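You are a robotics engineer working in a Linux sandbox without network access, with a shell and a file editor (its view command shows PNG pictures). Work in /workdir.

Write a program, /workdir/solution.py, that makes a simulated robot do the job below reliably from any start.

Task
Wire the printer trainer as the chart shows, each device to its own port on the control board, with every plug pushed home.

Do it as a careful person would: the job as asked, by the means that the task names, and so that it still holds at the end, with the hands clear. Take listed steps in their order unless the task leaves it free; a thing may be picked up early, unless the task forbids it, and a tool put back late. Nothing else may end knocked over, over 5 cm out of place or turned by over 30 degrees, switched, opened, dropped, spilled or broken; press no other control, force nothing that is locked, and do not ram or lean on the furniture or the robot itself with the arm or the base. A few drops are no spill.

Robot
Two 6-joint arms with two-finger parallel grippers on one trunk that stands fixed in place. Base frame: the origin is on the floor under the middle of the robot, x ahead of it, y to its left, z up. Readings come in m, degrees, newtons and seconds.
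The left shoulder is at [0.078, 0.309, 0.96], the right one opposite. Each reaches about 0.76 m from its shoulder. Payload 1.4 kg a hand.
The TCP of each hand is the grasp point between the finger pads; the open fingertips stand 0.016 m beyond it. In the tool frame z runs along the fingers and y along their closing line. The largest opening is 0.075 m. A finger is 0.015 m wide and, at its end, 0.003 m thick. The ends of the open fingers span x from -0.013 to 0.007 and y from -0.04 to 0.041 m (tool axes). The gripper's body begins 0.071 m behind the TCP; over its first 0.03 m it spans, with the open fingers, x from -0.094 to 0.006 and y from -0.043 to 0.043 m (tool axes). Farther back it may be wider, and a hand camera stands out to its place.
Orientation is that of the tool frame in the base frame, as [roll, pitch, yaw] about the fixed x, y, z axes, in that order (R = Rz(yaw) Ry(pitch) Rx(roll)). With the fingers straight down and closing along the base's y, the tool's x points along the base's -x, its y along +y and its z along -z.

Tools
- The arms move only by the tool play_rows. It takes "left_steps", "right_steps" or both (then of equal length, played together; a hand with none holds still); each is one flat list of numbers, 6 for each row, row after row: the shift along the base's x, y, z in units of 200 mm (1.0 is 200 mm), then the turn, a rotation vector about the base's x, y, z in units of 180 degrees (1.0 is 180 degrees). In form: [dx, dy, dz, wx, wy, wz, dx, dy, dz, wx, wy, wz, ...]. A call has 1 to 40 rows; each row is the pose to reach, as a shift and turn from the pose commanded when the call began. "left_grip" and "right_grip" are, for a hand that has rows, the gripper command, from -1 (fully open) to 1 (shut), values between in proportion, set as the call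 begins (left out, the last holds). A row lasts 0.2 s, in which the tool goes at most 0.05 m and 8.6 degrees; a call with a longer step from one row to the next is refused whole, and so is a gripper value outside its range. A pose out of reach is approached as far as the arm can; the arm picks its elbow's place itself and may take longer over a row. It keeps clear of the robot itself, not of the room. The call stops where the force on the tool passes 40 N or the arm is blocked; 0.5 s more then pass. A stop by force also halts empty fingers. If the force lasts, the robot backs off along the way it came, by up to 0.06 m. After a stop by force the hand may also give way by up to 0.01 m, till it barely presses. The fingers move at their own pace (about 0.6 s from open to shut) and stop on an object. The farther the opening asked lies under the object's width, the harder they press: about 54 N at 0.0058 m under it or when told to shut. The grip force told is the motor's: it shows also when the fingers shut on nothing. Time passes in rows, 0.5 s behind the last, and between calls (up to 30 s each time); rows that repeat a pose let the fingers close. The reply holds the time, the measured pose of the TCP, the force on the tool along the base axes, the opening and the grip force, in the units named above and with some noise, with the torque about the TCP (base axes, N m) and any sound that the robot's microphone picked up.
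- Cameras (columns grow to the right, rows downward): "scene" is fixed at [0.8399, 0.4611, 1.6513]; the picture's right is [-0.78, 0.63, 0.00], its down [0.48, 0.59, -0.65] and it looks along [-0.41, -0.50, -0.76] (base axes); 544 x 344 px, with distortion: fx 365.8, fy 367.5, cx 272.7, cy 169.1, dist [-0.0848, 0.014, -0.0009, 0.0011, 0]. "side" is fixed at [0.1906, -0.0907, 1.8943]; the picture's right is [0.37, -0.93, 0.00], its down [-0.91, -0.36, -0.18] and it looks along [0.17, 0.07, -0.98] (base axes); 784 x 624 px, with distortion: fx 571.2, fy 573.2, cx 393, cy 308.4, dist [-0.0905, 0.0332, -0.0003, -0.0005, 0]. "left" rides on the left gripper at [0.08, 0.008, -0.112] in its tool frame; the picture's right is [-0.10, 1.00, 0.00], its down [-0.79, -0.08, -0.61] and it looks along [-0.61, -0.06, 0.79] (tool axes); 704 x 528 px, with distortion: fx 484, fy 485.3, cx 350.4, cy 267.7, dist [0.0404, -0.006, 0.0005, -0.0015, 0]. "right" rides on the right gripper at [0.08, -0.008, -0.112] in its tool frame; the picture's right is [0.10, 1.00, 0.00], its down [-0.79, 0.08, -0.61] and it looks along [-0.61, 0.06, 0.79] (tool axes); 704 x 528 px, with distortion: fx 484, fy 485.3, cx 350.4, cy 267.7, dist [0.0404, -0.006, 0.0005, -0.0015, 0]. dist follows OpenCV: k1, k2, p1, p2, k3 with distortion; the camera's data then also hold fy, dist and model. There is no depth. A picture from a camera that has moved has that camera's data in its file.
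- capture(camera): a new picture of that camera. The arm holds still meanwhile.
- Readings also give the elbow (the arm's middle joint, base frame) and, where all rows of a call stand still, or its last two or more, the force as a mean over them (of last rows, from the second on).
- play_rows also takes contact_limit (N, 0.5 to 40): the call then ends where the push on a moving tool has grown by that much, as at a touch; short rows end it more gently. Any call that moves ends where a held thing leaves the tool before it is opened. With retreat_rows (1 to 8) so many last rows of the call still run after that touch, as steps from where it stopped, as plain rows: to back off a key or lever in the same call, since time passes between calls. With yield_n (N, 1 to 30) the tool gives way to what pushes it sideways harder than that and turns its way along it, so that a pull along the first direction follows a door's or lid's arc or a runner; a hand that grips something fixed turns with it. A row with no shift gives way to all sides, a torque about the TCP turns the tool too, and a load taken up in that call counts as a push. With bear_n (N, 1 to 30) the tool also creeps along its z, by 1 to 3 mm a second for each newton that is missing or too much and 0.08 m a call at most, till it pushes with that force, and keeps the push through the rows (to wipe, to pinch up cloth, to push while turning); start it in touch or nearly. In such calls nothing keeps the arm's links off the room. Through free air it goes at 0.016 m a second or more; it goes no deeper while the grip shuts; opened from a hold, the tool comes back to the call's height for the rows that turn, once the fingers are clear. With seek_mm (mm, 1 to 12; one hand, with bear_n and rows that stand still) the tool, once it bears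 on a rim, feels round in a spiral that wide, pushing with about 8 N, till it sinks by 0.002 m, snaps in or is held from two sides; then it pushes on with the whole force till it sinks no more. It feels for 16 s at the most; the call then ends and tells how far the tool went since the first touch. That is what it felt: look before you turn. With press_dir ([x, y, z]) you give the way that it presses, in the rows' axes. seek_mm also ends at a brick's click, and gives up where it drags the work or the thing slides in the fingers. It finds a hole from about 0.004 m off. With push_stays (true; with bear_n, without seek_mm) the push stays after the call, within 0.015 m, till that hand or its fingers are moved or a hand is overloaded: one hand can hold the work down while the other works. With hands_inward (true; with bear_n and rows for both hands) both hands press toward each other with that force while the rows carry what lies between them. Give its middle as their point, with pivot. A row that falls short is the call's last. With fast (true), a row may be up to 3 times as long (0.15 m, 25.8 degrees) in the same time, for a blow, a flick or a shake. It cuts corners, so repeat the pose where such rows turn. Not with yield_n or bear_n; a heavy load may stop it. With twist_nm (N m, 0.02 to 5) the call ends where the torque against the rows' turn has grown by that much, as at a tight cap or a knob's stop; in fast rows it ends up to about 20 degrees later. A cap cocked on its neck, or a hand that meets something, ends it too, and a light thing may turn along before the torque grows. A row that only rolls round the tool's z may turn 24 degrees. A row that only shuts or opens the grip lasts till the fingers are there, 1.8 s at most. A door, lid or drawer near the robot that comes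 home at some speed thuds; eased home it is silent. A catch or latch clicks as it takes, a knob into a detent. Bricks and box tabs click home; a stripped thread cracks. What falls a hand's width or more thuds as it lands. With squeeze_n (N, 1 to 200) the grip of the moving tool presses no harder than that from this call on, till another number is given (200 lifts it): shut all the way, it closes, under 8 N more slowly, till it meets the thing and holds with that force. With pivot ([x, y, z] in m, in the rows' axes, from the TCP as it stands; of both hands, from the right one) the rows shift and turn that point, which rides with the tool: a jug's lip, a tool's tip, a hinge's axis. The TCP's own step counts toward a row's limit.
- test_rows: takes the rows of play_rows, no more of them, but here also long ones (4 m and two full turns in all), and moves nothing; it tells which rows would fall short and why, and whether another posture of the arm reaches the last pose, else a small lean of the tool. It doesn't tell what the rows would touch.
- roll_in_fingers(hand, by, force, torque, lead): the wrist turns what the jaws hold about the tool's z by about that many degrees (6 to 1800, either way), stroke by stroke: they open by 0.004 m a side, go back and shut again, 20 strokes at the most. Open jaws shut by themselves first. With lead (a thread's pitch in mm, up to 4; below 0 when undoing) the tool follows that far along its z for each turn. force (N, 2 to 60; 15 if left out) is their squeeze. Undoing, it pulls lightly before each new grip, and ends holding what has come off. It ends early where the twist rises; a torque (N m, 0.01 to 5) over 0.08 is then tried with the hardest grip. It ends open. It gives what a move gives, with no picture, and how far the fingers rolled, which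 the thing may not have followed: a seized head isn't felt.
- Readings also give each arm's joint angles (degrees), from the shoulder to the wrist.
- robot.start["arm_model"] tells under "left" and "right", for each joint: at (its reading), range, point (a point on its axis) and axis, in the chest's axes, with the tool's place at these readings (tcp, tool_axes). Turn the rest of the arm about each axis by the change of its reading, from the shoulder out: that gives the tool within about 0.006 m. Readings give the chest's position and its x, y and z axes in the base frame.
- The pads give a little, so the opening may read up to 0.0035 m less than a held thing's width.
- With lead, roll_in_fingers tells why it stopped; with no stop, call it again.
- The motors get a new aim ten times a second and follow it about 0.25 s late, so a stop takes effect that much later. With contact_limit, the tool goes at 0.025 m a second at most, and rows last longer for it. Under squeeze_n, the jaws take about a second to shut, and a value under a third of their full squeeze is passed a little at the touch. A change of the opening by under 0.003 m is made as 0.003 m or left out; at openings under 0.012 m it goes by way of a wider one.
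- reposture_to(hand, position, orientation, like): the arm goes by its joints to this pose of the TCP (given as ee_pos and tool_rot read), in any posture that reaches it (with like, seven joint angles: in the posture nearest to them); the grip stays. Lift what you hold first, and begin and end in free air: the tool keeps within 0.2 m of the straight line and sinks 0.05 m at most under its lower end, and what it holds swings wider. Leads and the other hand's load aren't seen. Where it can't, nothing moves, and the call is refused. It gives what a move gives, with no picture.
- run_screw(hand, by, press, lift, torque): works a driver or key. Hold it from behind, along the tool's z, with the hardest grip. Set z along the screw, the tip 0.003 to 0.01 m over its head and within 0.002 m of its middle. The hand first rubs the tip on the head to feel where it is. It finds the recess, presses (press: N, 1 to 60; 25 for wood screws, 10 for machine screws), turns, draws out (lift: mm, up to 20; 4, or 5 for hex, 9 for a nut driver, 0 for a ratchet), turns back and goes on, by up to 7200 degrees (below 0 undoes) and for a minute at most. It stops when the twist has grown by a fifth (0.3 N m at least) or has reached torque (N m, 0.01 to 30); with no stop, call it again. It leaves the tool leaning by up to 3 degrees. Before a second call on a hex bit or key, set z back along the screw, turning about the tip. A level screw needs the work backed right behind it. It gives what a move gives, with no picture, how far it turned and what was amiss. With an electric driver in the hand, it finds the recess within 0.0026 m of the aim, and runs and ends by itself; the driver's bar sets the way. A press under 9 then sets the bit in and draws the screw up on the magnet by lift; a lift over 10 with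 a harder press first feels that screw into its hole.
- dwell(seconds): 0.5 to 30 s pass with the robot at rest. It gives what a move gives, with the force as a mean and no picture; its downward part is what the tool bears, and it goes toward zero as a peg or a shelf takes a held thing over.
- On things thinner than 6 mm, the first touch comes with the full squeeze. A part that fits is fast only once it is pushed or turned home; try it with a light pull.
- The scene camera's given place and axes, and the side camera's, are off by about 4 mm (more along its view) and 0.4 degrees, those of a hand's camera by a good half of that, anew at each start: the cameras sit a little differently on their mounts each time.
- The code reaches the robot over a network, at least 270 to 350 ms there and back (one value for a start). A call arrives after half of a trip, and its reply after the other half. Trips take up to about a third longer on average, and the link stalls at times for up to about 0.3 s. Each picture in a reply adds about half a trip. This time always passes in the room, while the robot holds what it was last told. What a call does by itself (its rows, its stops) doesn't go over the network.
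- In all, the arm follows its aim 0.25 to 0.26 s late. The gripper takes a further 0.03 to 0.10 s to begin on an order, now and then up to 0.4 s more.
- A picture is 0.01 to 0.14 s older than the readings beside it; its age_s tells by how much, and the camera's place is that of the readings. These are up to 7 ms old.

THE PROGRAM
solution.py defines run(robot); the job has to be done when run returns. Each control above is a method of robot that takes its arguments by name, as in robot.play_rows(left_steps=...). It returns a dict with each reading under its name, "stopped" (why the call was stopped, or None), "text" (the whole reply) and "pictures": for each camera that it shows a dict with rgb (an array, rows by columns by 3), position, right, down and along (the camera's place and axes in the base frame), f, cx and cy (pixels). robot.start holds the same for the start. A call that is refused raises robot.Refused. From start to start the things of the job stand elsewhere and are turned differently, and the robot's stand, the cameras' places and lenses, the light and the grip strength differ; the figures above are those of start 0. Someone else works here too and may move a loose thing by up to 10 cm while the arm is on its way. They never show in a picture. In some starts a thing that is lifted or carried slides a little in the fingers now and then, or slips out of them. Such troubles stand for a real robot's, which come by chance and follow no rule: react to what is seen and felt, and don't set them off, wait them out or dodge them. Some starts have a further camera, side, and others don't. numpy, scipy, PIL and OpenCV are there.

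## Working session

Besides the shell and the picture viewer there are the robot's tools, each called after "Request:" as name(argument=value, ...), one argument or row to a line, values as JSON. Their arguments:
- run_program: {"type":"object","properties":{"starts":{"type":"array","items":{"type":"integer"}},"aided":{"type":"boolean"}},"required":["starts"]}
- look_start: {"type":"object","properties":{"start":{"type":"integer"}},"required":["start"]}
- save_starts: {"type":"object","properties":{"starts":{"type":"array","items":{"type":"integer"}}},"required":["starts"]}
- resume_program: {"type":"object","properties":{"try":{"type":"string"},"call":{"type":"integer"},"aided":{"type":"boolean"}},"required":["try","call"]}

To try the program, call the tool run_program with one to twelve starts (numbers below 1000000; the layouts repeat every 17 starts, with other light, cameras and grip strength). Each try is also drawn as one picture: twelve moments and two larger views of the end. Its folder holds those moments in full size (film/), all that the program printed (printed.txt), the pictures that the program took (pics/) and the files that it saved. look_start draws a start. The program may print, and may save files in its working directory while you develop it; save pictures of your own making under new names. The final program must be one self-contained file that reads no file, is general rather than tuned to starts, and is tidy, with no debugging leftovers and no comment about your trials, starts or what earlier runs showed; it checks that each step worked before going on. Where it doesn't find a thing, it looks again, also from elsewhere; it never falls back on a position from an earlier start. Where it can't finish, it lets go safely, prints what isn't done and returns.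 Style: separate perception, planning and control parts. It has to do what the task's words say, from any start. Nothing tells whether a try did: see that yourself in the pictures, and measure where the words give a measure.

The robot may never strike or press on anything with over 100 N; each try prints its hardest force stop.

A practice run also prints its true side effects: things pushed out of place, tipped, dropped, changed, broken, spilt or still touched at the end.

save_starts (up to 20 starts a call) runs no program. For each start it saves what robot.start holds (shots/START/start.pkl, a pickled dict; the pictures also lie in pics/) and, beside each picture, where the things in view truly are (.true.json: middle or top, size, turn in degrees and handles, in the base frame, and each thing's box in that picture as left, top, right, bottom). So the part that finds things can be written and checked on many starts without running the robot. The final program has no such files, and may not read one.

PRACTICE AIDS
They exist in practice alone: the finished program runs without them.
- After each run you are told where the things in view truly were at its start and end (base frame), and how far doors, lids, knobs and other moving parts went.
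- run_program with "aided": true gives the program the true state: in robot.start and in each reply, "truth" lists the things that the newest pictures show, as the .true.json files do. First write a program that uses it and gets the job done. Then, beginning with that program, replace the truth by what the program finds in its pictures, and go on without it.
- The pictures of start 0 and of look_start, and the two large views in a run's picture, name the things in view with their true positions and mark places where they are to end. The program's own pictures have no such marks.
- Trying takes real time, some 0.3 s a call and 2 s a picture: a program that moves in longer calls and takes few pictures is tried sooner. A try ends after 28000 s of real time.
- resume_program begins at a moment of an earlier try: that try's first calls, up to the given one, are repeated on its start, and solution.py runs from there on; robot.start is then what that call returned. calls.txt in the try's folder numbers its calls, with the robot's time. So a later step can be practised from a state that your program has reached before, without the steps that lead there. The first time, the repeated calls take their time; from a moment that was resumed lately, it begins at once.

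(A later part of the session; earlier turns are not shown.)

View /workdir/runs/020_start3/film.png

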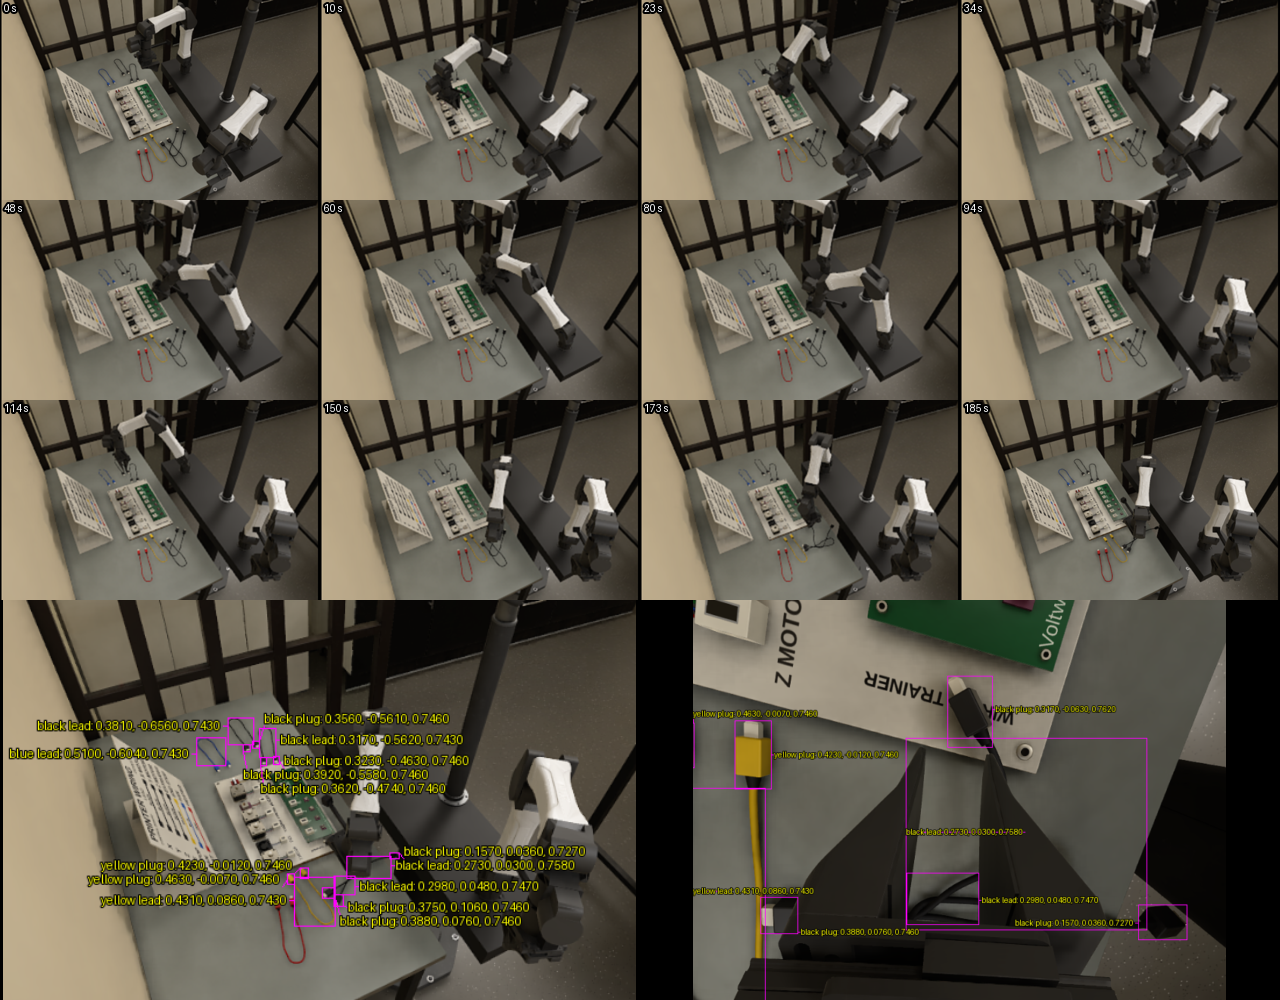

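Request:
run_program(
  starts=[0,1,3,4,8,10],
  aided=true,
)

```text
start 0: the program ran to its end; ended at 1126 s after 451 calls; force stops 0; side effects: none; picture: runs/021_start0/film.png
truly, at the start (base frame, m): black lead middle [0.337, 0.077, 0.743]; black plug middle [0.322, -0.02, 0.746], turned -177.0 degrees; black plug middle [0.362, -0.018, 0.746], turned -177.0 degrees; black lead middle [0.347, -0.504, 0.743]; black plug middle [0.368, -0.407, 0.746], turned -23.0 degrees; black plug middle [0.405, -0.423, 0.746], turned -23.0 degrees; black lead middle [0.469, 0.168, 0.743]; black plug middle [0.435, 0.076, 0.746], turned 171.0 degrees; black plug middle [0.474, 0.069, 0.746], turned 171.0 degrees; black lead middle [0.491, -0.567, 0.744]; black plug middle [0.472, -0.47, 0.746], turned 0.0 degrees; black plug middle [0.512, -0.47, 0.746], turned 0.0 degrees; yellow lead middle [0.568, 0.162, 0.743]; yellow plug middle [0.515, 0.079, 0.746], turned 159.0 degrees; yellow plug middle [0.552, 0.065, 0.746], turned 159.0 degrees; blue lead middle [0.535, -0.504, 0.743]
truly, at the end (base frame, m): black lead middle [0.496, -0.193, 0.846]; black plug middle [0.454, -0.111, 0.784], turned -1.0 degrees; black plug middle [0.533, -0.3, 0.778], turned -180.0 degrees; black lead middle [0.347, -0.504, 0.743]; black plug middle [0.368, -0.407, 0.746], turned -23.0 degrees; black plug middle [0.405, -0.423, 0.746], turned -23.0 degrees; black lead middle [0.463, -0.154, 0.808]; black plug middle [0.533, -0.135, 0.778], turned 0.0 degrees; black plug middle [0.454, -0.071, 0.784], turned 0.0 degrees; black lead middle [0.491, -0.567, 0.744]; black plug middle [0.472, -0.47, 0.746], turned 0.0 degrees; black plug middle [0.512, -0.47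, 0.746], turned 0.0 degrees; yellow lead middle [0.568, 0.162, 0.743]; yellow plug middle [0.515, 0.079, 0.746], turned 159.0 degrees; yellow plug middle [0.552, 0.065, 0.746], turned 159.0 degrees; blue lead middle [0.535, -0.504, 0.743]

start 1: the program ran to its end; ended at 1004 s after 470 calls; force stops 0; side effects: none; picture: runs/021_start1/film.png
truly, at the start (base frame, m): black lead middle [0.338, 0.299, 0.743]; black plug middle [0.32, 0.202, 0.746], turned -179.0 degrees; black plug middle [0.36, 0.203, 0.746], turned -179.0 degrees; black lead middle [0.392, -0.315, 0.744]; black plug middle [0.334, -0.232, 0.746], turned 24.0 degrees; black plug middle [0.371, -0.22, 0.746], turned 25.0 degrees; black lead middle [0.475, 0.341, 0.743]; black plug middle [0.439, 0.249, 0.746], turned 171.0 degrees; black plug middle [0.479, 0.243, 0.746], turned 171.0 degrees; black lead middle [0.461, -0.313, 0.744]; black plug middle [0.465, -0.214, 0.746], turned -13.0 degrees; black plug middle [0.504, -0.223, 0.746], turned -14.0 degrees; yellow lead middle [0.545, 0.345, 0.743]; yellow plug middle [0.518, 0.251, 0.746], turned 176.0 degrees; yellow plug middle [0.558, 0.248, 0.746], turned 176.0 degrees; blue lead middle [0.543, -0.365, 0.743]
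truly, at the end (base frame, m): black lead middle [0.507, 0.113, 0.786]; black plug middle [0.453, 0.13, 0.784], turned 0.0 degrees; black plug middle [0.533, 0.067, 0.779], turned -180.0 degrees; black lead middle [0.392, -0.315, 0.744]; black plug middle [0.334, -0.232, 0.746], turned 24.0 degrees; black plug middle [0.371, -0.22, 0.746], turned 25.0 degrees; black lead middle [0.494, 0.207, 0.757]; black plug middle [0.469, 0.217, 0.764], turned -123.0 degrees; black plug middle [0.431, 0.268, 0.747], turned 36.0 degrees; black lead middle [0.461, -0.313, 0.744]; black plug middle [0.465, -0.214, 0.746], turned -13.0 degrees; black plug middle [0.504, -0.223, 0.746], turned -14.0 degrees; yellow lead middle [0.546, 0.346, 0.743]; yellow plug middle [0.519, 0.252, 0.746], turned 176.0 degrees; yellow plug middle [0.558, 0.248, 0.746], turned 176.0 degrees; blue lead middle [0.543, -0.365, 0.743]

start 3: the program ran to its end; ended at 629 s after 244 calls; force stops 1, the hardest at 40 N; side effects: none; picture: runs/021_start3/film.png
truly, at the start (base frame, m): black lead middle [0.325, 0.096, 0.745]; black plug middle [0.244, 0.041, 0.746], turned 139.0 degrees; black plug middle [0.274, 0.01, 0.746], turned 140.0 degrees; black lead middle [0.381, -0.656, 0.743]; black plug middle [0.356, -0.561, 0.746], turned 3.0 degrees; black plug middle [0.392, -0.558, 0.746], turned 5.0 degrees; black lead middle [0.352, 0.151, 0.744]; black plug middle [0.347, 0.054, 0.746], turned -169.0 degrees; black plug middle [0.389, 0.058, 0.747], turned -168.0 degrees; black lead middle [0.317, -0.562, 0.743]; black plug middle [0.323, -0.463, 0.746], turned -15.0 degrees; black plug middle [0.362, -0.474, 0.746], turned -15.0 degrees; yellow lead middle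 [0.431, 0.086, 0.743]; yellow plug middle [0.423, -0.013, 0.746], turned -173.0 degrees; yellow plug middle [0.463, -0.007, 0.746], turned -173.0 degrees; blue lead middle [0.51, -0.604, 0.743]
truly, at the end (base frame, m): black lead middle [0.387, -0.544, 0.751]; black plug middle [0.392, -0.425, 0.758], turned 11.0 degrees; black plug middle [0.325, -0.493, 0.75], turned -9.0 degrees; black lead middle [0.381, -0.656, 0.743]; black plug middle [0.356, -0.561, 0.746], turned 3.0 degrees; black plug middle [0.392, -0.558, 0.746], turned 5.0 degrees; black lead middle [0.371, -0.002, 0.759]; black plug middle [0.332, 0.096, 0.751], turned 26.0 degrees; black plug middle [0.41, 0.012, 0.749], turned -83.0 degrees; black lead middle [0.317, -0.562, 0.743]; black plug middle [0.322, -0.462, 0.746], turned -14.0 degrees; black plug middle [0.362, -0.474, 0.746], turned -15.0 degrees; yellow lead middle [0.43, 0.102, 0.743]; yellow plug middle [0.449, 0.009, 0.746], turned -156.0 degrees; yellow plug middle [0.465, 0.01, 0.746], turned -170.0 degrees; blue lead middle [0.51, -0.604, 0.743]

start 4: the program ran to its end; ended at 714 s after 275 calls; force stops 0; side effects: none; picture: runs/021_start4/film.png
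truly, at the start (base frame, m): black lead middle [0.287, 0.069, 0.743]; black plug middle [0.297, -0.029, 0.746], turned -162.0 degrees; black plug middle [0.336, -0.016, 0.746], turned -162.0 degrees; black lead middle [0.404, -0.57, 0.743]; black plug middle [0.345, -0.491, 0.746], turned 25.0 degrees; black plug middle [0.381, -0.474, 0.746], turned 25.0 degrees; black lead middle [0.36, 0.148, 0.743]; black plug middle [0.367, 0.05, 0.746], turned -164.0 degrees; black plug middle [0.406, 0.06, 0.746], turned -164.0 degrees; black lead middle [0.472, -0.567, 0.743]; black plug middle [0.435, -0.475, 0.746], turned 10.0 degrees; black plug middle [0.474, -0.468, 0.746], turned 10.0 degrees; yellow lead middle [0.454, 0.145, 0.743]; yellow plug middle [0.471, 0.048, 0.746], turned -158.0 degrees; yellow plug middle [0.508, 0.063, 0.746], turned -158.0 degrees; blue lead middle [0.557, -0.557, 0.743]
truly, at the end (base frame, m): black lead middle [0.287, 0.069, 0.743]; black plug middle [0.297, -0.029, 0.746], turned -162.0 degrees; black plug middle [0.336, -0.016, 0.746], turned -162.0 degrees; black lead middle [0.437, -0.414, 0.763]; black plug middle [0.483, -0.35, 0.778], turned 0.0 degrees; black plug middle [0.532, -0.45, 0.746], turned -84.0 degrees; black lead middle [0.36, 0.148, 0.743]; black plug middle [0.367, 0.05, 0.746], turned -164.0 degrees; black plug middle [0.406, 0.06, 0.746], turned -164.0 degrees; black lead middle [0.472, -0.301, 0.768]; black plug middle [0.417, -0.455, 0.753], turned 172.0 degrees; black plug middle [0.438, -0.17, 0.762], turned 65.0 degrees; yellow lead middle [0.454, 0.145, 0.743]; yellow plug middle [0.471, 0.048, 0.746], turned -158.0 degrees; yellow plug middle [0.508, 0.063, 0.746], turned -158.0 degrees; blue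 lead middle [0.563, -0.557, 0.743]

start 8: the program ran to its end; ended at 970 s after 422 calls; force stops 0; side effects: none; picture: runs/021_start8/film.png
truly, at the start (base frame, m): black lead middle [0.287, 0.216, 0.743]; black plug middle [0.267, 0.119, 0.746], turned -180.0 degrees; black plug middle [0.307, 0.119, 0.746], turned -180.0 degrees; black lead middle [0.229, -0.546, 0.743]; black plug middle [0.228, -0.447, 0.746], turned -11.0 degrees; black plug middle [0.267, -0.455, 0.746], turned -11.0 degrees; black lead middle [0.342, 0.125, 0.743]; black plug middle [0.316, 0.03, 0.746], turned 178.0 degrees; black plug middle [0.356, 0.029, 0.746], turned 178.0 degrees; black lead middle [0.428, -0.526, 0.743]; black plug middle [0.385, -0.437, 0.746], turned 14.0 degrees; black plug middle [0.424, -0.427, 0.746], turned 14.0 degrees; yellow lead middle [0.449, 0.139, 0.743]; yellow plug middle [0.398, 0.055, 0.746], turned 160.0 degrees; yellow plug middle [0.435, 0.041, 0.746], turned 160.0 degrees; blue lead middle [0.531, -0.566, 0.743]
truly, at the end (base frame, m): black lead middle [0.287, 0.216, 0.743]; black plug middle [0.267, 0.119, 0.746], turned -180.0 degrees; black plug middle [0.307, 0.119, 0.746], turned -180.0 degrees; black lead middle [0.229, -0.546, 0.743]; black plug middle [0.228, -0.447, 0.746], turned -11.0 degrees; black plug middle [0.267, -0.455, 0.746], turned -11.0 degrees; black lead middle [0.467, 0.056, 0.816]; black plug middle [0.433, -0.025, 0.778], turned 180.0 degrees; black plug middle [0.422, 0.051, 0.749], turned -176.0 degrees; black lead middle [0.454, -0.514, 0.743]; black plug middle [0.384, -0.435, 0.746], turned 22.0 degrees; black plug middle [0.482, -0.408, 0.746], turned 1.0 degrees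; yellow lead middle [0.449, 0.14, 0.743]; yellow plug middle [0.381, 0.062, 0.746], turned 151.0 degrees; yellow plug middle [0.451, 0.037, 0.746], turned 167.0 degrees; blue lead middle [0.531, -0.566, 0.743]

start 10: the program ran to its end; ended at 842 s after 316 calls; force stops 0; side effects: none; picture: runs/021_start10/film.png
truly, at the start (base frame, m): black lead middle [0.381, 0.106, 0.743]; black plug middle [0.347, 0.013, 0.746], turned 169.0 degrees; black plug middle [0.379, 0.009, 0.746], turned 169.0 degrees; black lead middle [0.318, -0.542, 0.743]; black plug middle [0.33, -0.444, 0.746], turned -18.0 degrees; black plug middle [0.368, -0.456, 0.746], turned -18.0 degrees; black lead middle [0.442, 0.086, 0.744]; black plug middle [0.438, -0.013, 0.746], turned -171.0 degrees; black plug middle [0.476, -0.006, 0.746], turned -170.0 degrees; black lead middle [0.449, -0.582, 0.743]; black plug middle [0.441, -0.484, 0.746], turned -7.0 degrees; black plug middle [0.481, -0.488, 0.746], turned -7.0 degrees; yellow lead middle [0.55, 0.106, 0.743]; yellow plug middle [0.517, 0.013, 0.746], turned 172.0 degrees; yellow plug middle [0.557, 0.007, 0.746], turned 172.0 degrees; blue lead middle [0.551, -0.568, 0.743]
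truly, at the end (base frame, m): black lead middle [0.387, -0.13, 0.768]; black plug middle [0.307, -0.156, 0.756], turned 99.0 degrees; black plug middle [0.345, -0.214, 0.75], turned 125.0 degrees; black lead middle [0.318, -0.542, 0.743]; black plug middle [0.329, -0.443, 0.746], turned -19.0 degrees; black plug middle [0.368, -0.456, 0.746], turned -18.0 degrees; black lead middle [0.47, 0.042, 0.749]; black plug middle [0.413, -0.065, 0.762], turned 164.0 degrees; black plug middle [0.579, -0.013, 0.751], turned -131.0 degrees; black lead middle [0.449, -0.582, 0.743]; black plug middle [0.441, -0.484, 0.746], turned -7.0 degrees; black plug middle [0.481, -0.488, 0.746], turned -7.0 degrees; yellow lead middle [0.55, 0.106, 0.743]; yellow plug middle [0.517, 0.013, 0.746], turned 173.0 degrees; yellow plug middle [0.558, 0.007, 0.746], turned 173.0 degrees; blue lead middle [0.551, -0.568, 0.743]
```

```bash
cd /workdir; cat > dev/lg.sh <<'EOF'
#!/bin/sh
# usage: lg.sh run_start from to [v]
f=runs/$(echo $1 | sed 's/_/_start/')/out.txt
python3 - "$f" "${2:-0}" "${3:-99999}" "${4:-}" <<'PY'
import sys,re
f,a,b,v=sys.argv[1],int(sys.argv[2]),int(sys.argv[3]),sys.argv[4]
n=0
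for l in open(f):
    l=l.rstrip(); m=re.match(r' *(\d+) +([\d.]+) +(.*)',l)
    if m: n=int(m[1]); t=m[3]
    else: t=l.strip()
    if not a<=n<=b or not t: continue
    if 'v' not in v and (re.match(r'(look|note_plugs|travel|realign|approach|take *$|jaws|lay_down *$|pivot *$|HEARD|check_sockets *$|Trying|restate)',t) or (not m and re.match(r'(black|yellow|red|blue) ',t))): continue
    if 's' in v and re.match(r'(look|note_plugs|travel|realign|approach|take *$|jaws|lay_down *$|pivot *$|HEARD|check_sockets *$|Trying|restate|lower|press|shove|refind|inspect|mates|take)',t): continue
    t=re.sub(r'(\d)\.([ \]])',r'\1\2',t); t=re.sub(r' +',' ',t).replace('[ ','[').replace(' ]',']').replace(' ->','')
    t=re.sub(r"round =+ \[(.{0,30}).*\] anchor",r'== \1 anchor',t); t=re.sub(r' yaw -?[\d.]+ tilt \d+','',t)
    print(n if m else '  ',t[:170])
PY
EOF
chmod +x dev/lg.sh; dev/lg.sh 021_0 35
```

```text
35 == 'port X', 'X MOTOR', 'port Y', anchor None
39 choose_grasp left [-36 260 7] cost 3.7 [81 15 0] hold [1.6 0 13.1] 74.1 open 32
43 refind black [-37 260 7] [-99 1 -1] q0.96/ [err [-0.7 0.7 0.6]]
46 refind black [-37 258 7] [-99 1 -1] q0.87/ [err [-1.4 -0.6 0.6]]
50 lower off [-0.6 0.8 0.4] F [-3.8 0.7 2.5]
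54 inspect hold [0.9 -0 14.9] 67.8 q0.78 tip [-43.8 243.7 28.9] gap 16.6 [err [-2.1 0.3 -1]]
54 take gap 16.6
57 inspect hold [-0.4 -0.2 17.4] 77.9 q0.70 tip [-56.1 207.9 12.7] gap 16.6 [err [1 2.3 -0.4]]
59 lower off [-0.1 -0.3 -3.1] F [-2.9 2.1 1.3]
63 shove off [-10.2 2.8 1.3] F [-3.9 7.5 1.1]
65 inspect hold [-7 -0.5 20.8] 37.4 q0.62 tip [-69.7 205.6 4] gap 16.0 [err [1.4 1.6 -0.2]]
69 inspect hold [-7.9 -0.6 22.4] 31.1 q0.72 tip [-52.6 214.3 9] gap 16.0 [err [1.2 3.5 -1.3]]
72 lower off [-3.5 1.9 -2.7] F [-6.1 4 1.4]
76 shove off [-4.5 2.8 -1.1] F [-6.3 9.8 0.7]
78 inspect hold [-9.8 -0.7 23.6] 29.5 q0.63 tip [-61.9 207.6 3.5] gap 16.0 [err [2.7 3.6 -1.7]]
83 inspect hold [-9.9 -0.3 24.3] 31.2 q0.68 tip [-48.6 122.9 43.5] gap 16.0 [err [-0.9 -5.7 -2.5]]
83 push_home port X
86 lower off [-0 1.3 -3] F [-5 3.6 2.5]
87 press 28 tip [-61.6 127.6 20.7] F [-2.4 0.5 25.2]
   >> stopped in row 4 (left hand): the arm was blocked; the commanded pose is now the measured one []
88 !! press the left arm was stopped
89 press 6 tip [-56.9 121.7 30.3] F [-2.5 2.2 8.1]
90 inspect hold [-9.8 -0.2 24.1] 31.4 q0.58 tip [-56.2 122.1 31.4] gap 16.0 [err [-0.8 -5.6 -2.6]]
90 push_home MISS
95 inspect hold [-9.9 -0.2 24.3] 31.7 q0.71 tip [-57 121.9 36] gap 16.0 [err [-0 -5.4 -2]]
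95 push_home port X
101 lower off [1 -1.6 1] F [-1.1 1 2.5]
102 press 28 tip [-60.6 126.3 24.4] F [2.3 -1.1 26.1]
   >> stopped in row 4 (left hand): the arm was blocked; the commanded pose is now the measured one []
103 !! press the left arm was stopped
104 press 6 tip [-55.5 122.2 31.1] F [-2.4 2.2 7.4]
105 inspect hold [-9.7 -0.2 23.5] 29.1 q0.58 tip [-55.8 122.4 31.9] gap 16.0 [err [-0.8 -5.2 -2.1]]
105 push_home MISS
110 inspect hold [-9.6 -0.1 23.5] 28.8 q0.69 tip [-53.6 124.3 39.3] gap 16.0 [err [-0.7 -4.8 -1.7]]
110 push_home port X
112 lower off [-0.8 -0.2 -1.8] F [-3.8 2.9 0.9]
113 press 28 tip [-61 126.9 22.5] F [-0.9 1.3 25.3]
   >> stopped in row 5 (left hand): the arm was blocked; the commanded pose is now the measured one []
114 !! press the left arm was stopped
115 press 6 tip [-57.4 120.4 31.1] F [-4.5 2.8 7.1]
116 inspect hold [-9.3 -0 23.2] 30.5 q0.57 tip [-56.9 122.1 31.8] gap 16.0 [err [-0.7 -5.4 -2.2]]
116 push_home MISS
121 inspect hold [-9.2 0.2 22.7] 28.8 q0.70 tip [-57.1 81.6 37.1] gap 16.0 [err [0 -5 -1.9]]
121 push_home port Y
127 lower off [1.1 -0.6 3.4] F [-0.6 -0.4 2.7]
128 press 28 tip [-68.1 97.9 13.9] F [1.9 -2.5 23.9]
   >> stopped in row 5 (left hand): the arm was blocked; the commanded pose is now the measured one []
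129 !! press the left arm was stopped
130 press 6 tip [-63.1 93.5 21] F [-0.4 0.6 6.9]
131 inspect hold [-8.9 0.1 22.1] 24.9 q0.47 tip [-64 94.2 20.3] gap 16.0 [err [-0.4 -4.2 -1.8]]
131 push_home MISS
136 inspect hold [-8.9 0 22.4] 26.0 q0.68 tip [-59.2 118.9 36] gap 16.0 [err [-0.1 -3.5 -2]]
136 push_home port X
139 lower off [0.6 -0.2 1.6] F [-1.5 0.1 2.6]
140 press 28 tip [-61.3 127.4 23.9] F [-2.8 2.1 24.5]
   >> stopped in row 4 (left hand): the arm was blocked; the commanded pose is now the measured one []
141 !! press the left arm was stopped
142 press 6 tip [-57.3 122 31.8] F [-2.7 2.2 7.7]
143 inspect hold [-7 0.5 19.1] 22.2 q0.58 tip [-56.4 125 34.3] gap 16.0 [err [0.5 -0.6 0.3]]
143 push_home MISS
148 inspect hold [-7.2 0.5 20.1] 26.2 q0.70 tip [-55.2 122 41.9] gap 16.0 [err [-0.2 -1.3 -0.1]]
148 push_home port X
152 lower off [-0.8 -0.2 -1.2] F [-4.8 3.7 2.5]
153 press 28 tip [-61.4 123.1 26.6] F [0.1 0 26.1]
   >> stopped in row 4 (left hand): the arm was blocked; the commanded pose is now the measured one []
154 !! press the left arm was stopped
155 press 6 tip [-57.9 119.1 32.6] F [-4.8 2.5 7.4]
156 inspect hold [-6.1 0.5 18] 22.5 q0.69 tip [-57 121.2 34.8] gap 16.0 [err [0.3 -0.1 1.8]]
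156 push_home MISS
161 inspect hold [-6.4 0.5 18.8] 24.6 q0.71 tip [-57.1 120.2 37.3] gap 16.0 [err [-0.1 -0.6 0.3]]
161 push_home port X
163 lower off [1.3 -1.7 0.6] F [-4.1 3.9 1.7]
164 press 28 tip [-58.8 123.8 20.9] F [-2.3 2.4 23.8]
165 push_home SNAP
167 == 'X MOTOR' anchor port X
171 mates ([[-1629.066, 8.341, 0.001], [-1550.567, 8.302, 0.001], [1.215, -1378.002, 0.156]], [2])
173 mates ([[-352.612, -8.342, 0.145], [-775.368, 13.222, 0.001], [-826.59, 13.169, 0.001], [-8667.09, -2107.163, 0.006], [-305.357, -19.354, 0.025]], [])
175 mates ([[-160.165, -2228.558, 0.145], [-1319.262, 20.324, 0.001], [-1661.86, 20.81, 0.001], [-8466.938, -2371.05, 0.006]], [])
177 mates ([[-1337.234, 22.15, 0.001], [-352.715, -2205.495, 0.145], [-1565.396, 22.161, 0.0], [-6989.336, -9.741, 0.003], [-7278.221, -9.823, 0.001]], [])
180 mates ([[-1445.941, 29.754, 0.001], [-1720.686, 29.619, 0.0], [-159.358, -1982.888, 0.145], [-5544.291, -9.741, 0.003], [-5700.485, -9.823, 0.001]], [])
182 mates ([[-1445.941, 29.754, 0.001], [-1720.686, 29.619, 0.0], [-5544.291, -9.741, 0.003], [-5700.485, -9.823, 0.001]], [])
184 mates ([[-1613.133, 37.369, 0.001], [-1977.623, 37.997, 0.0], [-3303.42, -9.741, 0.003], [-3151.093, -9.823, 0.001]], [])
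186 mates ([[-1613.133, 37.369, 0.001], [-1977.623, 37.997, 0.0], [-3303.42, -9.741, 0.003], [-3151.093, -9.823, 0.001]], [])
188 mates ([[-1652.6, 40.783, 0.001], [-2009.001, 40.535, 0.0], [-3293.631, -11789.869, 0.003]], [])
190 mates ([[-1625.799, 46.716, 0.001], [-2032.11, 46.591, 0.0], [-3293.631, -11714.352, 0.003]], [])
192 mates ([[-1625.799, 46.993, 0.001], [-1970.899, 46.926, 0.0], [-3272.355, -11714.352, 0.003]], [])
192 !! round no loose black plug was found
192 == 'X MOTOR' anchor port X
196 mates ([[-2895.811, 2.701, 0.001], [-2709.459, 1.654, 0.0], [-5.497, -1637.94, 0.046], [-6801.209, -2.955, 0.004], [-7836.853, -3.09, 0.048]], [])
198 mates ([[-691.878, -45.563, 0.001], [-1985.553, -61.343, 0.0], [-7.125, -373.964, 0.057], [-6801.209, -2.955, 0.004], [-7836.853, -3.09, 0.048]], [])
200 mates ([[-1879.249, 17.127, 0.001], [-1809.219, 17.398, 0.0], [8.258, -1185.425, 0.046], [-7527.143, -2.955, 0.004], [-6607.322, -3.09, 0.048]], [2])
202 mates ([[-1983.249, 17.127, 0.001], [-1773.92, 17.398, 0.0], [11.512, -1141.525, 0.046], [-7673.517, -2.955, 0.004], [-6611.671, -3.09, 0.048]], [2])
202 choose_grasp right [-50 214 12] cost 4.6 [-59 5 0] hold [1.6 0 17.4] 69.0 side open 32
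205 refind black [-48 214 12] [121 16 78] q0.56/ [err [1 1.1 1.5]]
208 refind black [-48 214 12] [121 16 78] q0.45/ [err [0.9 1.2 1.5]]
210 lower off [-0.2 -0.9 -0.7] F [1.7 0.2 0.4]
214 inspect hold [0.4 0.6 17.6] 59.3 side q0.61 tip [-58.5 223.8 40] gap 11.5 [err [0.9 -0.8 1.1]]
214 take gap 11.5
217 inspect hold [0.5 0.8 19.5] 73.4 side q0.61 tip [-76.2 204.5 8] gap 11.5 [err [0.1 2.7 0.1]]
219 lower off [1.7 2.8 2.2] F [0.4 0.8 2.9]
222 shove off [-0.8 -1.7 6.6] F [6.1 5 -0.2]
224 inspect hold [1.1 0.7 18.2] 74.3 side q0.54 tip [-75.1 179.7 16.5] gap 10.9 [err [0.7 0.9 0.6]]
228 inspect hold [1.3 0.7 18.3] 68.4 side q0.50 tip [-20.9 207.1 2.7] gap 10.9 [err [0.4 1.6 1.3]]
230 lower off [3.7 1.4 -1.1] F [1.6 0.6 -0.1]
233 shove off [-1.6 0.1 5.9] F [7.1 5.5 -2.8]
235 inspect hold [-5 0.4 21.7] 35.0 side q0.54 tip [-14.1 206 9.1] gap 10.9 [err [0.4 -0.2 1.1]]
239 inspect hold [-4.4 0.3 21.3] 34.3 side q0.56 tip [-22.8 206.7 1.7] gap 10.9 [err [0.5 -0.2 1.2]]
241 lower off [4.3 0.9 -1.1] F [1 0.6 -0.1]
246 shove off [-2.9 0 2.1] F [8.7 7.3 -2.1]
248 inspect hold [-5.9 0.4 21.9] 29.2 side q0.54 tip [-17.3 206.1 7.4] gap 10.9 [err [0.3 0.9 1.3]]
253 inspect hold [-6.2 0.6 22] 30.0 side q0.47 tip [19.6 51.8 28.4] gap 10.9 [err [0.9 0.2 0.4]]
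253 push_home X MOTOR
259 lower off [1.8 -0.4 -0.4] F [-0.8 0.3 2.2]
   >> stopped in row 11 (right hand): the arm was blocked; the commanded pose is now the measured one []
260 !! press the right arm was stopped
261 push_home SNAP
264 == 'port Y', 'Y MOTOR', 'port Z', anchor None
268 choose_grasp right [-188 170 6] cost 3.9 [93 15 0] hold [1.5 -0 13.3] 71.8 open 32
271 refind black [-188 171 6] [-87 3 -1] q0.91/ [err [-0.4 0.6 0.3]]
274 refind black [-189 171 6] [-87 3 -1] q0.81/ [err [-0.6 0.6 0.3]]
277 lower off [-1.4 0.1 -0.3] F [-0.5 -0.2 2.2]
281 inspect hold [1.7 0.6 12.6] 63.7 q0.78 tip [-187.1 154.5 39.4] gap 16.3 [err [-0.9 1.1 1.2]]
281 take gap 16.3
284 inspect hold [0.1 0.7 15.8] 78.1 q0.70 tip [-120.1 208 9.1] gap 16.3 [err [-0.1 4.1 -1.1]]
285 lower off [-2.1 -1.5 1.4] F [-2.4 -2 2.6]
288 shove off [-0.3 -3.4 1.4] F [5.4 4.4 -2]
290 inspect hold [1.5 0.7 13.4] 79.6 q0.64 tip [-119.3 174 14.2] gap 16.0 [err [-0.5 2.1 -0]]
294 inspect hold [0 0.6 15.9] 78.8 q0.65 tip [-69.7 215.6 10.5] gap 16.0 [err [1.2 5.7 -1.5]]
296 lower off [-0.2 0.1 3.4] F [-0.3 -1 2.2]
299 shove off [-0.2 -5.8 8] F [5.5 3.6 -1.6]
301 inspect hold [0.7 0.7 15] 77.5 q0.61 tip [-78.1 180.4 13.7] gap 16.0 [err [0.6 2.5 -0.4]]
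305 inspect hold [1.1 0.7 14.8] 79.0 q0.55 tip [-75.6 158.2 25.1] gap 16.0 [err [0.5 2.3 0.1]]
307 lower off [-2.5 -0.3 -1.6] F [-2.7 -1 1.2]
310 shove off [-2.4 -0 6.5] F [5.3 4.6 -2.1]
312 inspect hold [-5 0.5 19.8] 28.2 q0.72 tip [-80.1 154.2 21.4] gap 16.0 [err [1.1 2.2 0.1]]
317 inspect hold [-4.5 0.8 19] 23.7 q0.50 tip [-53.1 83.4 42.9] gap 16.0 [err [-0.3 1.9 -0.2]]
317 push_home port Y
323 lower off [0.2 0 -2] F [-2.8 -0.8 3.1]
324 press 28 tip [-61.6 76.3 19.9] F [-0.3 1.7 22.6]
325 push_home SNAP
327 == 'Y MOTOR' anchor port Y
331 mates ([[0.801, 0.0, 0.079]], [0])
331 choose_grasp right [-79 210 13] cost 7.1 [-24 -5 0] hold [2.5 0 15.9] 64.5 side open 32
334 refind black [-79 209 13] [144 30 61] q0.69/ [err [1.2 0.1 -0.6]]
337 refind black [-79 209 13] [144 30 61] q0.59/ [err [1 0.3 -0.6]]
338 lower off [-4 -1.1 -2.1] F [-3.4 -2 2]
342 inspect hold [-0.1 0.4 15.2] 66.7 side q0.62 tip [-94.8 215.8 38.3] gap 11.5 [err [0.8 0.4 0.7]]
342 take gap 11.5
345 inspect hold [-2 0.5 18.3] 71.5 side q0.55 tip [-102.2 209.7 7.3] gap 11.5 [err [0.1 4.9 -1.5]]
347 lower off [-0 -1 -0.3] F [-2.9 -2.4 1.1]
350 shove off [3.9 0.2 7.7] F [5.6 4.6 -0.9]
352 inspect hold [0.6 0.5 14.1] 66.6 side q0.47 tip [-102.3 181.2 15.3] gap 10.9 [err [0.3 0.5 1.4]]
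356 inspect hold [0.2 0.5 14.7] 66.6 side q0.50 tip [-17.4 213.1 10] gap 10.9 [err [-0.5 1.1 0.4]]
359 lower off [-0.6 -1.7 -2.4] F [-2.9 -1.8 2.4]
363 shove off [-0.7 -0.3 3.6] F [7.7 8.1 -2.1]
365 inspect hold [-4.4 0.6 16.7] 28.2 side q0.48 tip [-16.5 206.3 9.3] gap 10.9 [err [0.3 -1.8 3.3]]
370 inspect hold [-4.6 0.3 17.2] 30.2 side q0.51 tip [18.1 -107 30.5] gap 10.9 [err [-0.9 -0 2.5]]
370 push_home Y MOTOR
376 lower off [0.9 0.3 1.3] F [-3.3 -0.5 4.6]
   >> stopped in row 11 (right hand): the arm was blocked; the commanded pose is now the measured one []
377 !! press the right arm was stopped
378 press 6 tip [23.3 -112.3 29.1] F [-3.8 0.4 10.7]
379 inspect hold [-4.8 0.5 18.4] 32.8 side q0.50 tip [24.5 -108.2 29.1] gap 10.9 [err [-0 -0.2 1]]
379 push_home MISS
384 inspect hold [-5 0.5 18.4] 32.6 side q0.47 tip [21.5 -109.2 31.7] gap 10.9 [err [-0.4 0.8 1.7]]
384 push_home Y MOTOR
390 lower off [0.1 -0.2 0.2] F [-5.3 1.4 3.6]
   >> stopped in row 11 (right hand): the arm was blocked; the commanded pose is now the measured one []
391 !! press the right arm was stopped
392 push_home SNAP
403 check_sockets port X:0.87* X MOTOR:0.71* port Y:-0.18 Y MOTOR:0.39* port Z:-0.3 Z MOTOR:-0.38 port E:-0.11 EXTRUDER:-0.33 port STOP:-0.28 END STOP:-0.33 port FAN:-0.32 FA
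403 == 'port Y' anchor Y MOTOR
407 mates ([[-754.994, -374.722, 0.004], [-3145.891, 5.357, 0.0], [-3252.254, 5.357, 0.0], [-32.832, -350.715, 0.187]], [])
409 mates ([[-754.994, -426.142, 0.004], [-3145.891, 5.357, 0.0], [-3252.254, 5.357, 0.0], [-8.369, -419.764, 0.192]], [])
411 mates ([[-2540.117, -0.475, 0.004], [-3124.252, 4.988, 0.001], [-3326.372, 5.196, 0.0], [-8.82, -1251.881, 0.192], [-2378.612, -0.417, 0.002]], [])
413 mates ([[-2512.239, -87.374, 0.004], [-3039.655, 5.311, 0.0], [-3363.366, 5.562, 0.0], [-5.065, -644.719, 0.192], [-1445.305, -140.396, 0.002]], [3])
413 choose_grasp right [-48 -1 42] cost 3.2 [-90 35 0] hold [-0 0 14] 55.5 open 32
416 refind black [-47 -1 42] [90 -1 -12] q0.88/ [err [0.6 -0.2 0.5]]
419 refind black [-47 -2 42] [90 -1 -12] q0.74/ [err [0.7 -0.5 0.5]]
423 lower off [-0.9 -1 -0.1] F [-2 0.9 2]
427 inspect hold [-2.3 0.6 14.3] 54.6 q0.70 tip [-43.3 15.6 77.1] gap 16.6 [err [0.6 -0.4 0.1]]
427 take gap 16.6
430 inspect hold [-4.4 0.9 17.4] 46.0 q0.81 tip [-43.1 -210.7 6.5] gap 16.6 [err [0.8 -3.6 -1.4]]
431 lower off [0.7 -2.5 0.7] F [-1.2 1.1 1.6]
435 shove off [0.4 0.8 2.9] F [6 -3.3 -2.3]
437 inspect hold [-9 1.3 18.6] 28.7 q0.64 tip [-44.5 -203 7.9] gap 16.0 [err [1.4 -1.6 -0.2]]
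442 inspect hold [-9.2 0.5 19] 28.5 q0.52 tip [-53 77.7 40] gap 16.0 [err [-0.1 2.7 0]]
442 push_home port Y
446 lower off [-0.2 1 -1.1] F [-1.7 -0.9 2.7]
447 press 28 tip [-61.8 76.7 20.3] F [-0.5 0.7 22.3]
448 push_home SNAP
   Not done: no plug in port Z, Z MOTOR, port E, EXTRUDER, port STOP, END STOP, port FAN, FAN, port HEAT, HEATER.
451 end, cpu 166
```

```bash
cd /workdir; dev/lg.sh 021_1 35 | grep -v "^[0-9]* refind\|stopped in row\|!! press\|press 6 \| take gap\|push_home [pXYZE]" | cut -c1-150
```

```text
35 == 'port X', 'X MOTOR', 'port Y', anchor None
40 choose_grasp left [-71 240 6] cost 2.4 [81 15 0] hold [1.5 0 13.3] 71.9 open 32
49 lower off [-1 -0.9 0.8] F [-1.2 -0.1 2.2]
53 inspect hold [0.6 0.3 13.7] 67.0 q0.70 tip [-74.2 222.8 38.3] gap 16.3 [err [-0.4 0.4 -0.2]]
56 inspect hold [0.4 0.3 13.9] 64.9 q0.63 tip [-106.6 210.7 9.4] gap 16.3 [err [-0.4 0.9 1.2]]
58 lower off [0.4 -1.2 -0.2] F [-0.6 0.7 1.8]
61 shove off [-0.8 -3 1.8] F [-5.4 4.6 2.5]
63 inspect hold [2.3 0.7 10.9] 65.3 q0.58 tip [-109.9 179.4 13.5] gap 16.0 [err [-1.1 -1.4 2.3]]
67 inspect hold [3 0.6 9.2] 56.2 q0.60 tip [-60.5 158.5 22.7] gap 16.0 [err [-1 -3 3.8]]
68 lower off [-0.2 -3 1.7] F [-1.4 0.8 1.2]
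70 shove off [1.1 0.9 2.8] F [-3.5 2.8 0.4]
72 inspect hold [1.2 0.3 12] 48.2 q0.60 tip [-64.9 147.9 23.4] gap 16.0 [err [-0.1 -0.8 1.8]]
76 inspect hold [-0.5 0.5 12.1] 47.4 q0.63 tip [29.7 212.2 11.8] gap 16.0 [err [-0.2 1.4 1.8]]
77 lower off [-2.2 3 1.2] F [-1.8 0.3 1.3]
80 shove off [0.7 -2.9 1.6] F [-6.2 3.7 0.7]
82 inspect hold [2.3 0.7 10.9] 66.6 q0.58 tip [30.4 182.5 13.8] gap 16.0 [err [0.2 -1.4 2.3]]
86 inspect hold [1.2 0.2 12.6] 66.5 q0.60 tip [-22 140.4 22] gap 16.0 [err [-0.4 0.6 1.4]]
88 lower off [-0.6 -0.3 0.8] F [-0.7 1.5 1.7]
94 shove off [1 0.9 6.9] F [7.6 -0.4 -3.5]
96 inspect hold [-2.4 -0.4 16.3] 47.7 q0.50 tip [-35.6 134.9 25.7] gap 16.0 [err [4 0.7 -0.3]]
101 lay_down black [-31 184 22] [-121 19 -0] q0.00/ [err [2.7 1.6 3.8]]
101 == 'port X', 'X MOTOR', 'port Y', anchor None
105 choose_grasp left [-190 193 7] cost 3.0 [91 15 0] hold [1.6 0 12.8] 75.1 open 32
114 lower off [-1.3 1 -0.6] F [-1.5 0.1 4]
118 inspect hold [3 0.2 13.5] 66.0 q0.69 tip [-188.3 175 40.3] gap 16.3 [err [0.2 0.8 -0.7]]
121 inspect hold [2.3 -0.2 14.2] 63.4 q0.64 tip [-21.5 101.1 26.1] gap 16.3 [err [1.4 -0.8 0.1]]
122 lower off [0.3 0.1 1.8] F [-0.8 -0.5 1.4]
126 shove off [1.8 3.6 0.1] F [7.9 -2.5 -2.9]
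128 inspect hold [-2.4 0.4 19.8] 30.9 q0.62 tip [-30.6 108.3 15.9] gap 16.0 [err [1.8 -0.2 -0.2]]
133 inspect hold [-3 0.1 21.4] 37.8 q0.76 tip [-56.1 119.1 38.6] gap 16.0 [err [-0.1 -3.1 -0.6]]
139 lower off [-1.2 -0.8 -0.6] F [-1.7 -0.7 1.7]
140 press 28 tip [-61.1 123.9 28] F [-2.3 0.8 25.2]
141 press 36 tip [-62.5 126.7 24] F [-1.4 -0.4 32.3]
143 inspect hold [-1.3 0.2 18.3] 26.9 q0.69 tip [-57.8 120.1 34.4] gap 16.0 [err [0.3 0.2 1.3]]
143 push_home MISS
147 inspect hold [-2.2 0.2 19.2] 30.5 q0.77 tip [-54.3 122.9 41.3] gap 16.0 [err [-0.3 -1.3 0.3]]
153 lower off [-1.4 0.6 -0.8] F [-5.4 1 2.1]
154 press 28 tip [-60.4 124.3 28.7] F [-2.5 0.6 26.6]
156 inspect hold [-1.6 0.2 18.3] 30.6 q0.69 tip [-57.7 121.7 34.5] gap 16.0 [err [-0.4 -0.5 1.5]]
156 push_home MISS
160 inspect hold [-2.1 0.2 19.3] 33.6 q0.78 tip [-57.2 117.1 36.9] gap 16.0 [err [-0.1 -0.8 0.9]]
163 lower off [-0.2 -0.3 -0.1] F [-1.4 0 2.9]
164 press 28 tip [-59.2 123.4 22.6] F [2.7 -0.9 23]
165 push_home SNAP
167 == 'X MOTOR' anchor port X
171 mates ([[-730.953, 5.329, 0.001], [-1209.363, 5.41, 0.0], [6.532, -563.481, 0.029]], [2])
173 mates ([[-797.282, 5.468, 0.0], [-149.587, 5.522, 0.001], [-16.875, -605.615, 0.028]], [])
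175 mates ([[-513.767, 7.252, 0.001], [-518.504, 7.147, 0.0], [16.868, -611.093, 0.028]], [2])
175 choose_grasp left [-147 159 14] cost 5.0 [-8 5 0] hold [1.3 0 16.9] 58.5 side open 32
185 lower off [9 -6.3 2.7] F [-3.6 0.2 5.9]
189 inspect hold [12.6 -0.2 22.7] 64.5 side q0.63 tip [-168 156.2 36.9] gap 11.2 [err [0.6 -0.9 1.5]]
192 inspect hold [12.4 -0.2 22.9] 64.2 side q0.77 tip [-108.6 215.2 5.4] gap 11.2 [err [0.9 0.5 2]]
194 lower off [-1.2 1.9 0.1] F [-0.5 0.7 1.2]
197 shove off [-1.1 -0.2 5.3] F [-4 4.2 3.3]
199 inspect hold [5.3 -0 28] 37.6 side q0.85 tip [-106.8 195.2 12] gap 10.8 [err [0.3 2.3 -0.5]]
203 inspect hold [5.4 0 27.7] 37.4 side q0.80 tip [-86 215.8 11.4] gap 10.8 [err [0.3 1.8 -0.4]]
204 lower off [-1.6 3.1 1.8] F [-1.2 0.3 1.6]
208 shove off [-2.9 -0.3 2.6] F [-5 5 2.1]
210 inspect hold [1 0.3 27.7] 30.7 side q0.67 tip [-92.4 203.9 11] gap 10.8 [err [0.5 1.7 -0.2]]
215 inspect hold [1.5 0.7 25.8] 21.8 side q0.50 tip [26.4 56.7 41.3] gap 10.8 [err [0.5 0.7 1.1]]
219 lower off [0.4 -0.2 -0.1] F [-0.1 0.6 3.4]
222 inspect hold [1.1 0.2 27.6] 25.2 side q0.44 tip [24.1 54.5 21.8] gap 10.8 [err [1.6 -0.5 -0.2]]
222 push_home MISS
227 inspect hold [1.1 0.1 27.7] 24.9 side q0.59 tip [24.1 54.4 21.8] gap 10.8 [err [1.9 0.3 -1.2]]
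232 lower off [1 -0.7 -6.6] F [-1.2 0.3 -0.6]
233 press 28 tip [16 59.8 11.3] F [-1.4 2.1 25.5]
234 push_home SNAP
236 == 'port Y', 'Y MOTOR', 'port Z', anchor None
240 choose_grasp left [-34 188 18] cost 3.3 [53 5 0] hold [2 -0 14.4] 84.2 open 32
249 lower off [0 1.5 0.3] F [-0.1 0.8 1.3]
253 inspect hold [3.6 0 15.3] 80.1 q0.65 tip [-50.5 176.4 51.5] gap 16.3 [err [1.3 1.7 -1.7]]
256 inspect hold [2.5 -0.3 16.9] 73.7 q0.73 tip [-88 212.9 6.3] gap 16.3 [err [1.1 3.9 -0.7]]
257 lower off [-1.1 2.1 0.7] F [-0.8 0.8 1]
260 shove off [1.9 0.4 3.4] F [-4.6 5.6 1.9]
262 inspect hold [0.8 -0.5 18.6] 66.1 q0.64 tip [-89.9 188.6 7.7] gap 16.0 [err [2.2 6.5 -0.8]]
266 inspect hold [0.7 -0.6 18.6] 66.0 q0.80 tip [-118.2 211.5 11] gap 16.0 [err [1.9 6 -2.5]]
268 lower off [-2.7 0.8 -1.6] F [-0.8 0 1.5]
270 shove off [2.4 -1.5 4.8] F [-0.6 1.7 -1.7]
272 inspect hold [1.7 -0.5 18.2] 72.6 q0.75 tip [-121.7 180.4 14.4] gap 16.0 [err [1.5 5.5 -2.6]]
276 inspect hold [2.3 -0.3 17.3] 73.6 q0.81 tip [4.7 205.3 12.4] gap 16.0 [err [1.9 4.2 -1.5]]
278 lower off [1.1 -1 4.1] F [0 0.7 1.8]
280 shove off [0.7 -0.2 3.5] F [-7.6 3.9 1]
282 inspect hold [3.4 0.1 15.3] 79.9 q0.69 tip [-4 181.4 13.9] gap 16.0 [err [0.4 2.6 -0.4]]
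286 inspect hold [4.2 0.5 14.6] 73.7 q0.59 tip [-77.6 162.1 21.8] gap 16.0 [err [0.2 0.9 -0.1]]
287 lower off [-0.4 2.3 3.2] F [-0.9 1 2]
289 shove off [2.5 -1.5 2.5] F [-4.7 4.5 1.5]
291 inspect hold [4.1 0.2 14.5] 79.8 q0.69 tip [-83.8 128.1 24.1] gap 16.0 [err [0.3 1.3 -0.1]]
296 lay_down black [-92 182 21] [-140 0 -1] q0.00/ [no truth]
296 == 'port Y', 'Y MOTOR', 'port Z', anchor None
302 choose_grasp left [-76 208 18] cost 3.4 [82 25 -15] hold [0.9 0 13.2] 75.7 open 32
310 lower off [0.6 -0.8 0.9] F [-0.4 -0.2 2.9]
314 inspect hold [0.7 0.2 14.7] 72.6 q0.58 tip [-75.7 190.2 57.2] gap 16.5 [err [0.3 0.8 -1]]
317 inspect hold [0.4 0.3 13.9] 65.1 q0.65 tip [-25.7 210.6 10] gap 16.5 [err [-0.1 1.5 0.8]]
318 lower off [0.5 0.1 2.8] F [-0.6 0.4 1.6]
321 shove off [-0.6 -4.5 3.2] F [-6.7 3.8 1.4]
323 inspect hold [-7 1.7 17] 28.9 q0.30 tip [-29.2 204.5 9.7] gap 16.0 [err [0.4 9.4 2.7]]
328 inspect hold [-5.6 0.6 22.6] 43.8 q0.37 tip [21.7 167.8 33] gap 16.1 [err [0.7 -10.9 -3.6]]
330 lower off [0.2 0.2 0.1] F [-1.4 0.6 2.2]
331 press 28 tip [11 183.2 -0.5] F [-0.7 -0.4 19.6]
332 press 36 tip [6.6 185.2 -6.5] F [-4.5 -0.7 27.5]
334 inspect hold [-6.1 -0.9 22.9] 45.4 q0.41 tip [11.2 181.3 1.6] gap 16.0 [err [-1.1 -11.1 -4.6]]
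334 push_home MISS
338 inspect hold [-5.2 -0.9 21] 49.4 q0.67 tip [-15.4 211.3 11.6] gap 16.0 [err [1.4 9 -4.7]]
340 lower off [-2.2 0.8 -1.3] F [-3.4 1.2 2]
342 shove off [0.1 -1.5 -2.3] F [-6.6 2.5 0.9]
344 inspect hold [-1.4 -0.3 18.2] 72.1 q0.60 tip [-15.1 178.1 8.7] gap 16.0 [err [0.8 4.3 -3.2]]
348 inspect hold [-1.9 -0.3 17.8] 65.0 q0.67 tip [-26.4 213.4 9.3] gap 16.0 [err [2.4 5.3 -1.9]]
350 lower off [-1.6 -1.4 0.7] F [-1.7 1.3 1.8]
353 shove off [1.3 -0.3 3.4] F [-1.6 2 1.4]
355 inspect hold [-7.6 -1.4 19.8] 37.0 q0.36 tip [-26.1 204.5 6.8] gap 16.0 [err [4.1 11 -0.3]]
359 inspect hold [-4.8 -0.8 20.1] 49.2 q0.58 tip [-108.4 155.4 22.4] gap 16.0 [err [2.9 7.9 -3.9]]
361 lower off [-1.3 -0.2 1.3] F [-0.5 0.6 1.7]
363 shove off [-0.6 -2.4 1.2] F [-4.7 2.5 1.7]
365 inspect hold [-0.7 -0.3 15.5] 64.8 q0.72 tip [-115.5 130.8 24] gap 16.0 [err [0.7 3 -0.2]]
370 lay_down black [8 203 22] [-100 1 -0] q0.00/ [err [5.5 6.4 0.5]]
370 == 'port Y', 'Y MOTOR', 'port Z', anchor None
374 choose_grasp left [-0 197 21] cost 4.8 [99 5 -15] hold [1.4 0 17.9] 62.6 open 32
383 lower off [0.6 1.1 1.5] F [-1.1 0.3 1.8]
387 inspect hold [3.1 0.4 20.9] 70.0 q0.65 tip [4.5 181 47.7] gap 16.1 [err [0.5 1 -0.7]]
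390 inspect hold [2.3 0.4 21.5] 66.3 q0.78 tip [-25.8 211.1 9.3] gap 16.1 [err [1 1.9 0.4]]
391 lower off [0.4 0.9 1.9] F [0.5 -0.4 2]
395 shove off [2.9 -1.1 4.8] F [-5.7 3.6 1.5]
397 inspect hold [-5.5 0.1 23.4] 23.9 q0.27 tip [-24.4 204.8 9.1] gap 15.8 [err [2.9 10 3]]
402 inspect hold [-2.8 0.2 28] 35.1 q0.55 tip [22.5 166 33.2] gap 15.8 [err [-0.5 -8.5 -3.1]]
408 lower off [0.7 1.4 1.3] F [-1.8 0.5 1.7]
409 press 28 tip [12.2 179.5 6.3] F [0.5 0.2 20.2]
410 press 36 tip [7.6 184.7 -1.8] F [-3.5 1.3 27.4]
412 inspect hold [-3.4 -0.3 29.4] 47.7 q0.40 tip [12.4 187.6 0.1] gap 15.8 [err [-0.8 -10 -6.1]]
412 push_home MISS
415 inspect hold [0.8 0.1 23.3] 49.1 q0.60 tip [-32.4 93.8 26.1] gap 15.8 [err [3.3 -0.2 -1.2]]
417 lower off [-1.5 1 -0.2] F [-2.4 2.2 1.3]
422 shove off [0.1 2.3 7.3] F [9.6 -2.5 -1.7]
424 inspect hold [-2 0 26.4] 39.6 q0.62 tip [-37.5 91.9 23.4] gap 15.8 [err [2.1 0.1 -2.2]]
428 inspect hold [-2.5 0.2 24.7] 47.7 q0.73 tip [-27.2 29.7 26] gap 15.8 [err [2.3 -0.2 -1.1]]
430 lower off [1.7 -2.1 2.8] F [-3 1.4 1.8]
434 shove off [-1.5 2.5 -2.3] F [7.9 -2.6 -1.9]
436 inspect hold [-13.1 -0 22.6] 27.9 q0.53 tip [-31.9 32.6 18.7] gap 15.8 [err [4 -0.3 3.6]]
441 inspect hold [-8.5 0.4 22.8] 19.7 q0.62 tip [-57.2 40.4 39.4] gap 15.8 [err [0.7 -0.1 2.2]]
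447 lower off [1.1 1.4 0.4] F [-0.9 0.6 2.3]
448 press 28 tip [-59.3 49.4 24.7] F [-2.8 1.4 24.8]
449 press 36 tip [-62.2 66 7.9] F [2.2 -1.6 29.3]
451 inspect hold [-6.2 -0.3 25.7] 26.2 q0.30 tip [-56.7 62.4 13.2] gap 16.0 [err [-0.7 5.3 -11.9]]
451 push_home MISS
455 inspect hold [-2.2 -0.3 29.6] 32.9 q0.52 tip [-53.6 48.4 33] gap 16.0 [err [-0.6 7.1 -17.2]]
461 lower off [-0.8 0.9 -3] F [-4.1 2.1 1.3]
462 press 28 tip [-67.3 62.3 -0.6] F [1.6 -0.8 17.9]
463 press 36 tip [-70.7 63.6 -2.9] F [0.8 -0.7 25.2]
465 !! inspect the plug does not sit well in the fingers
469 lay_down black [-53 176 27] [-121 32 0] q0.00/ [no truth]
   Not done: no plug in port Y, Y MOTOR, port Z, Z MOTOR, port E, EXTRUDER, port STOP, END STOP, port FAN, FAN, port HEAT, HEATER.
470 end, cpu 76
```

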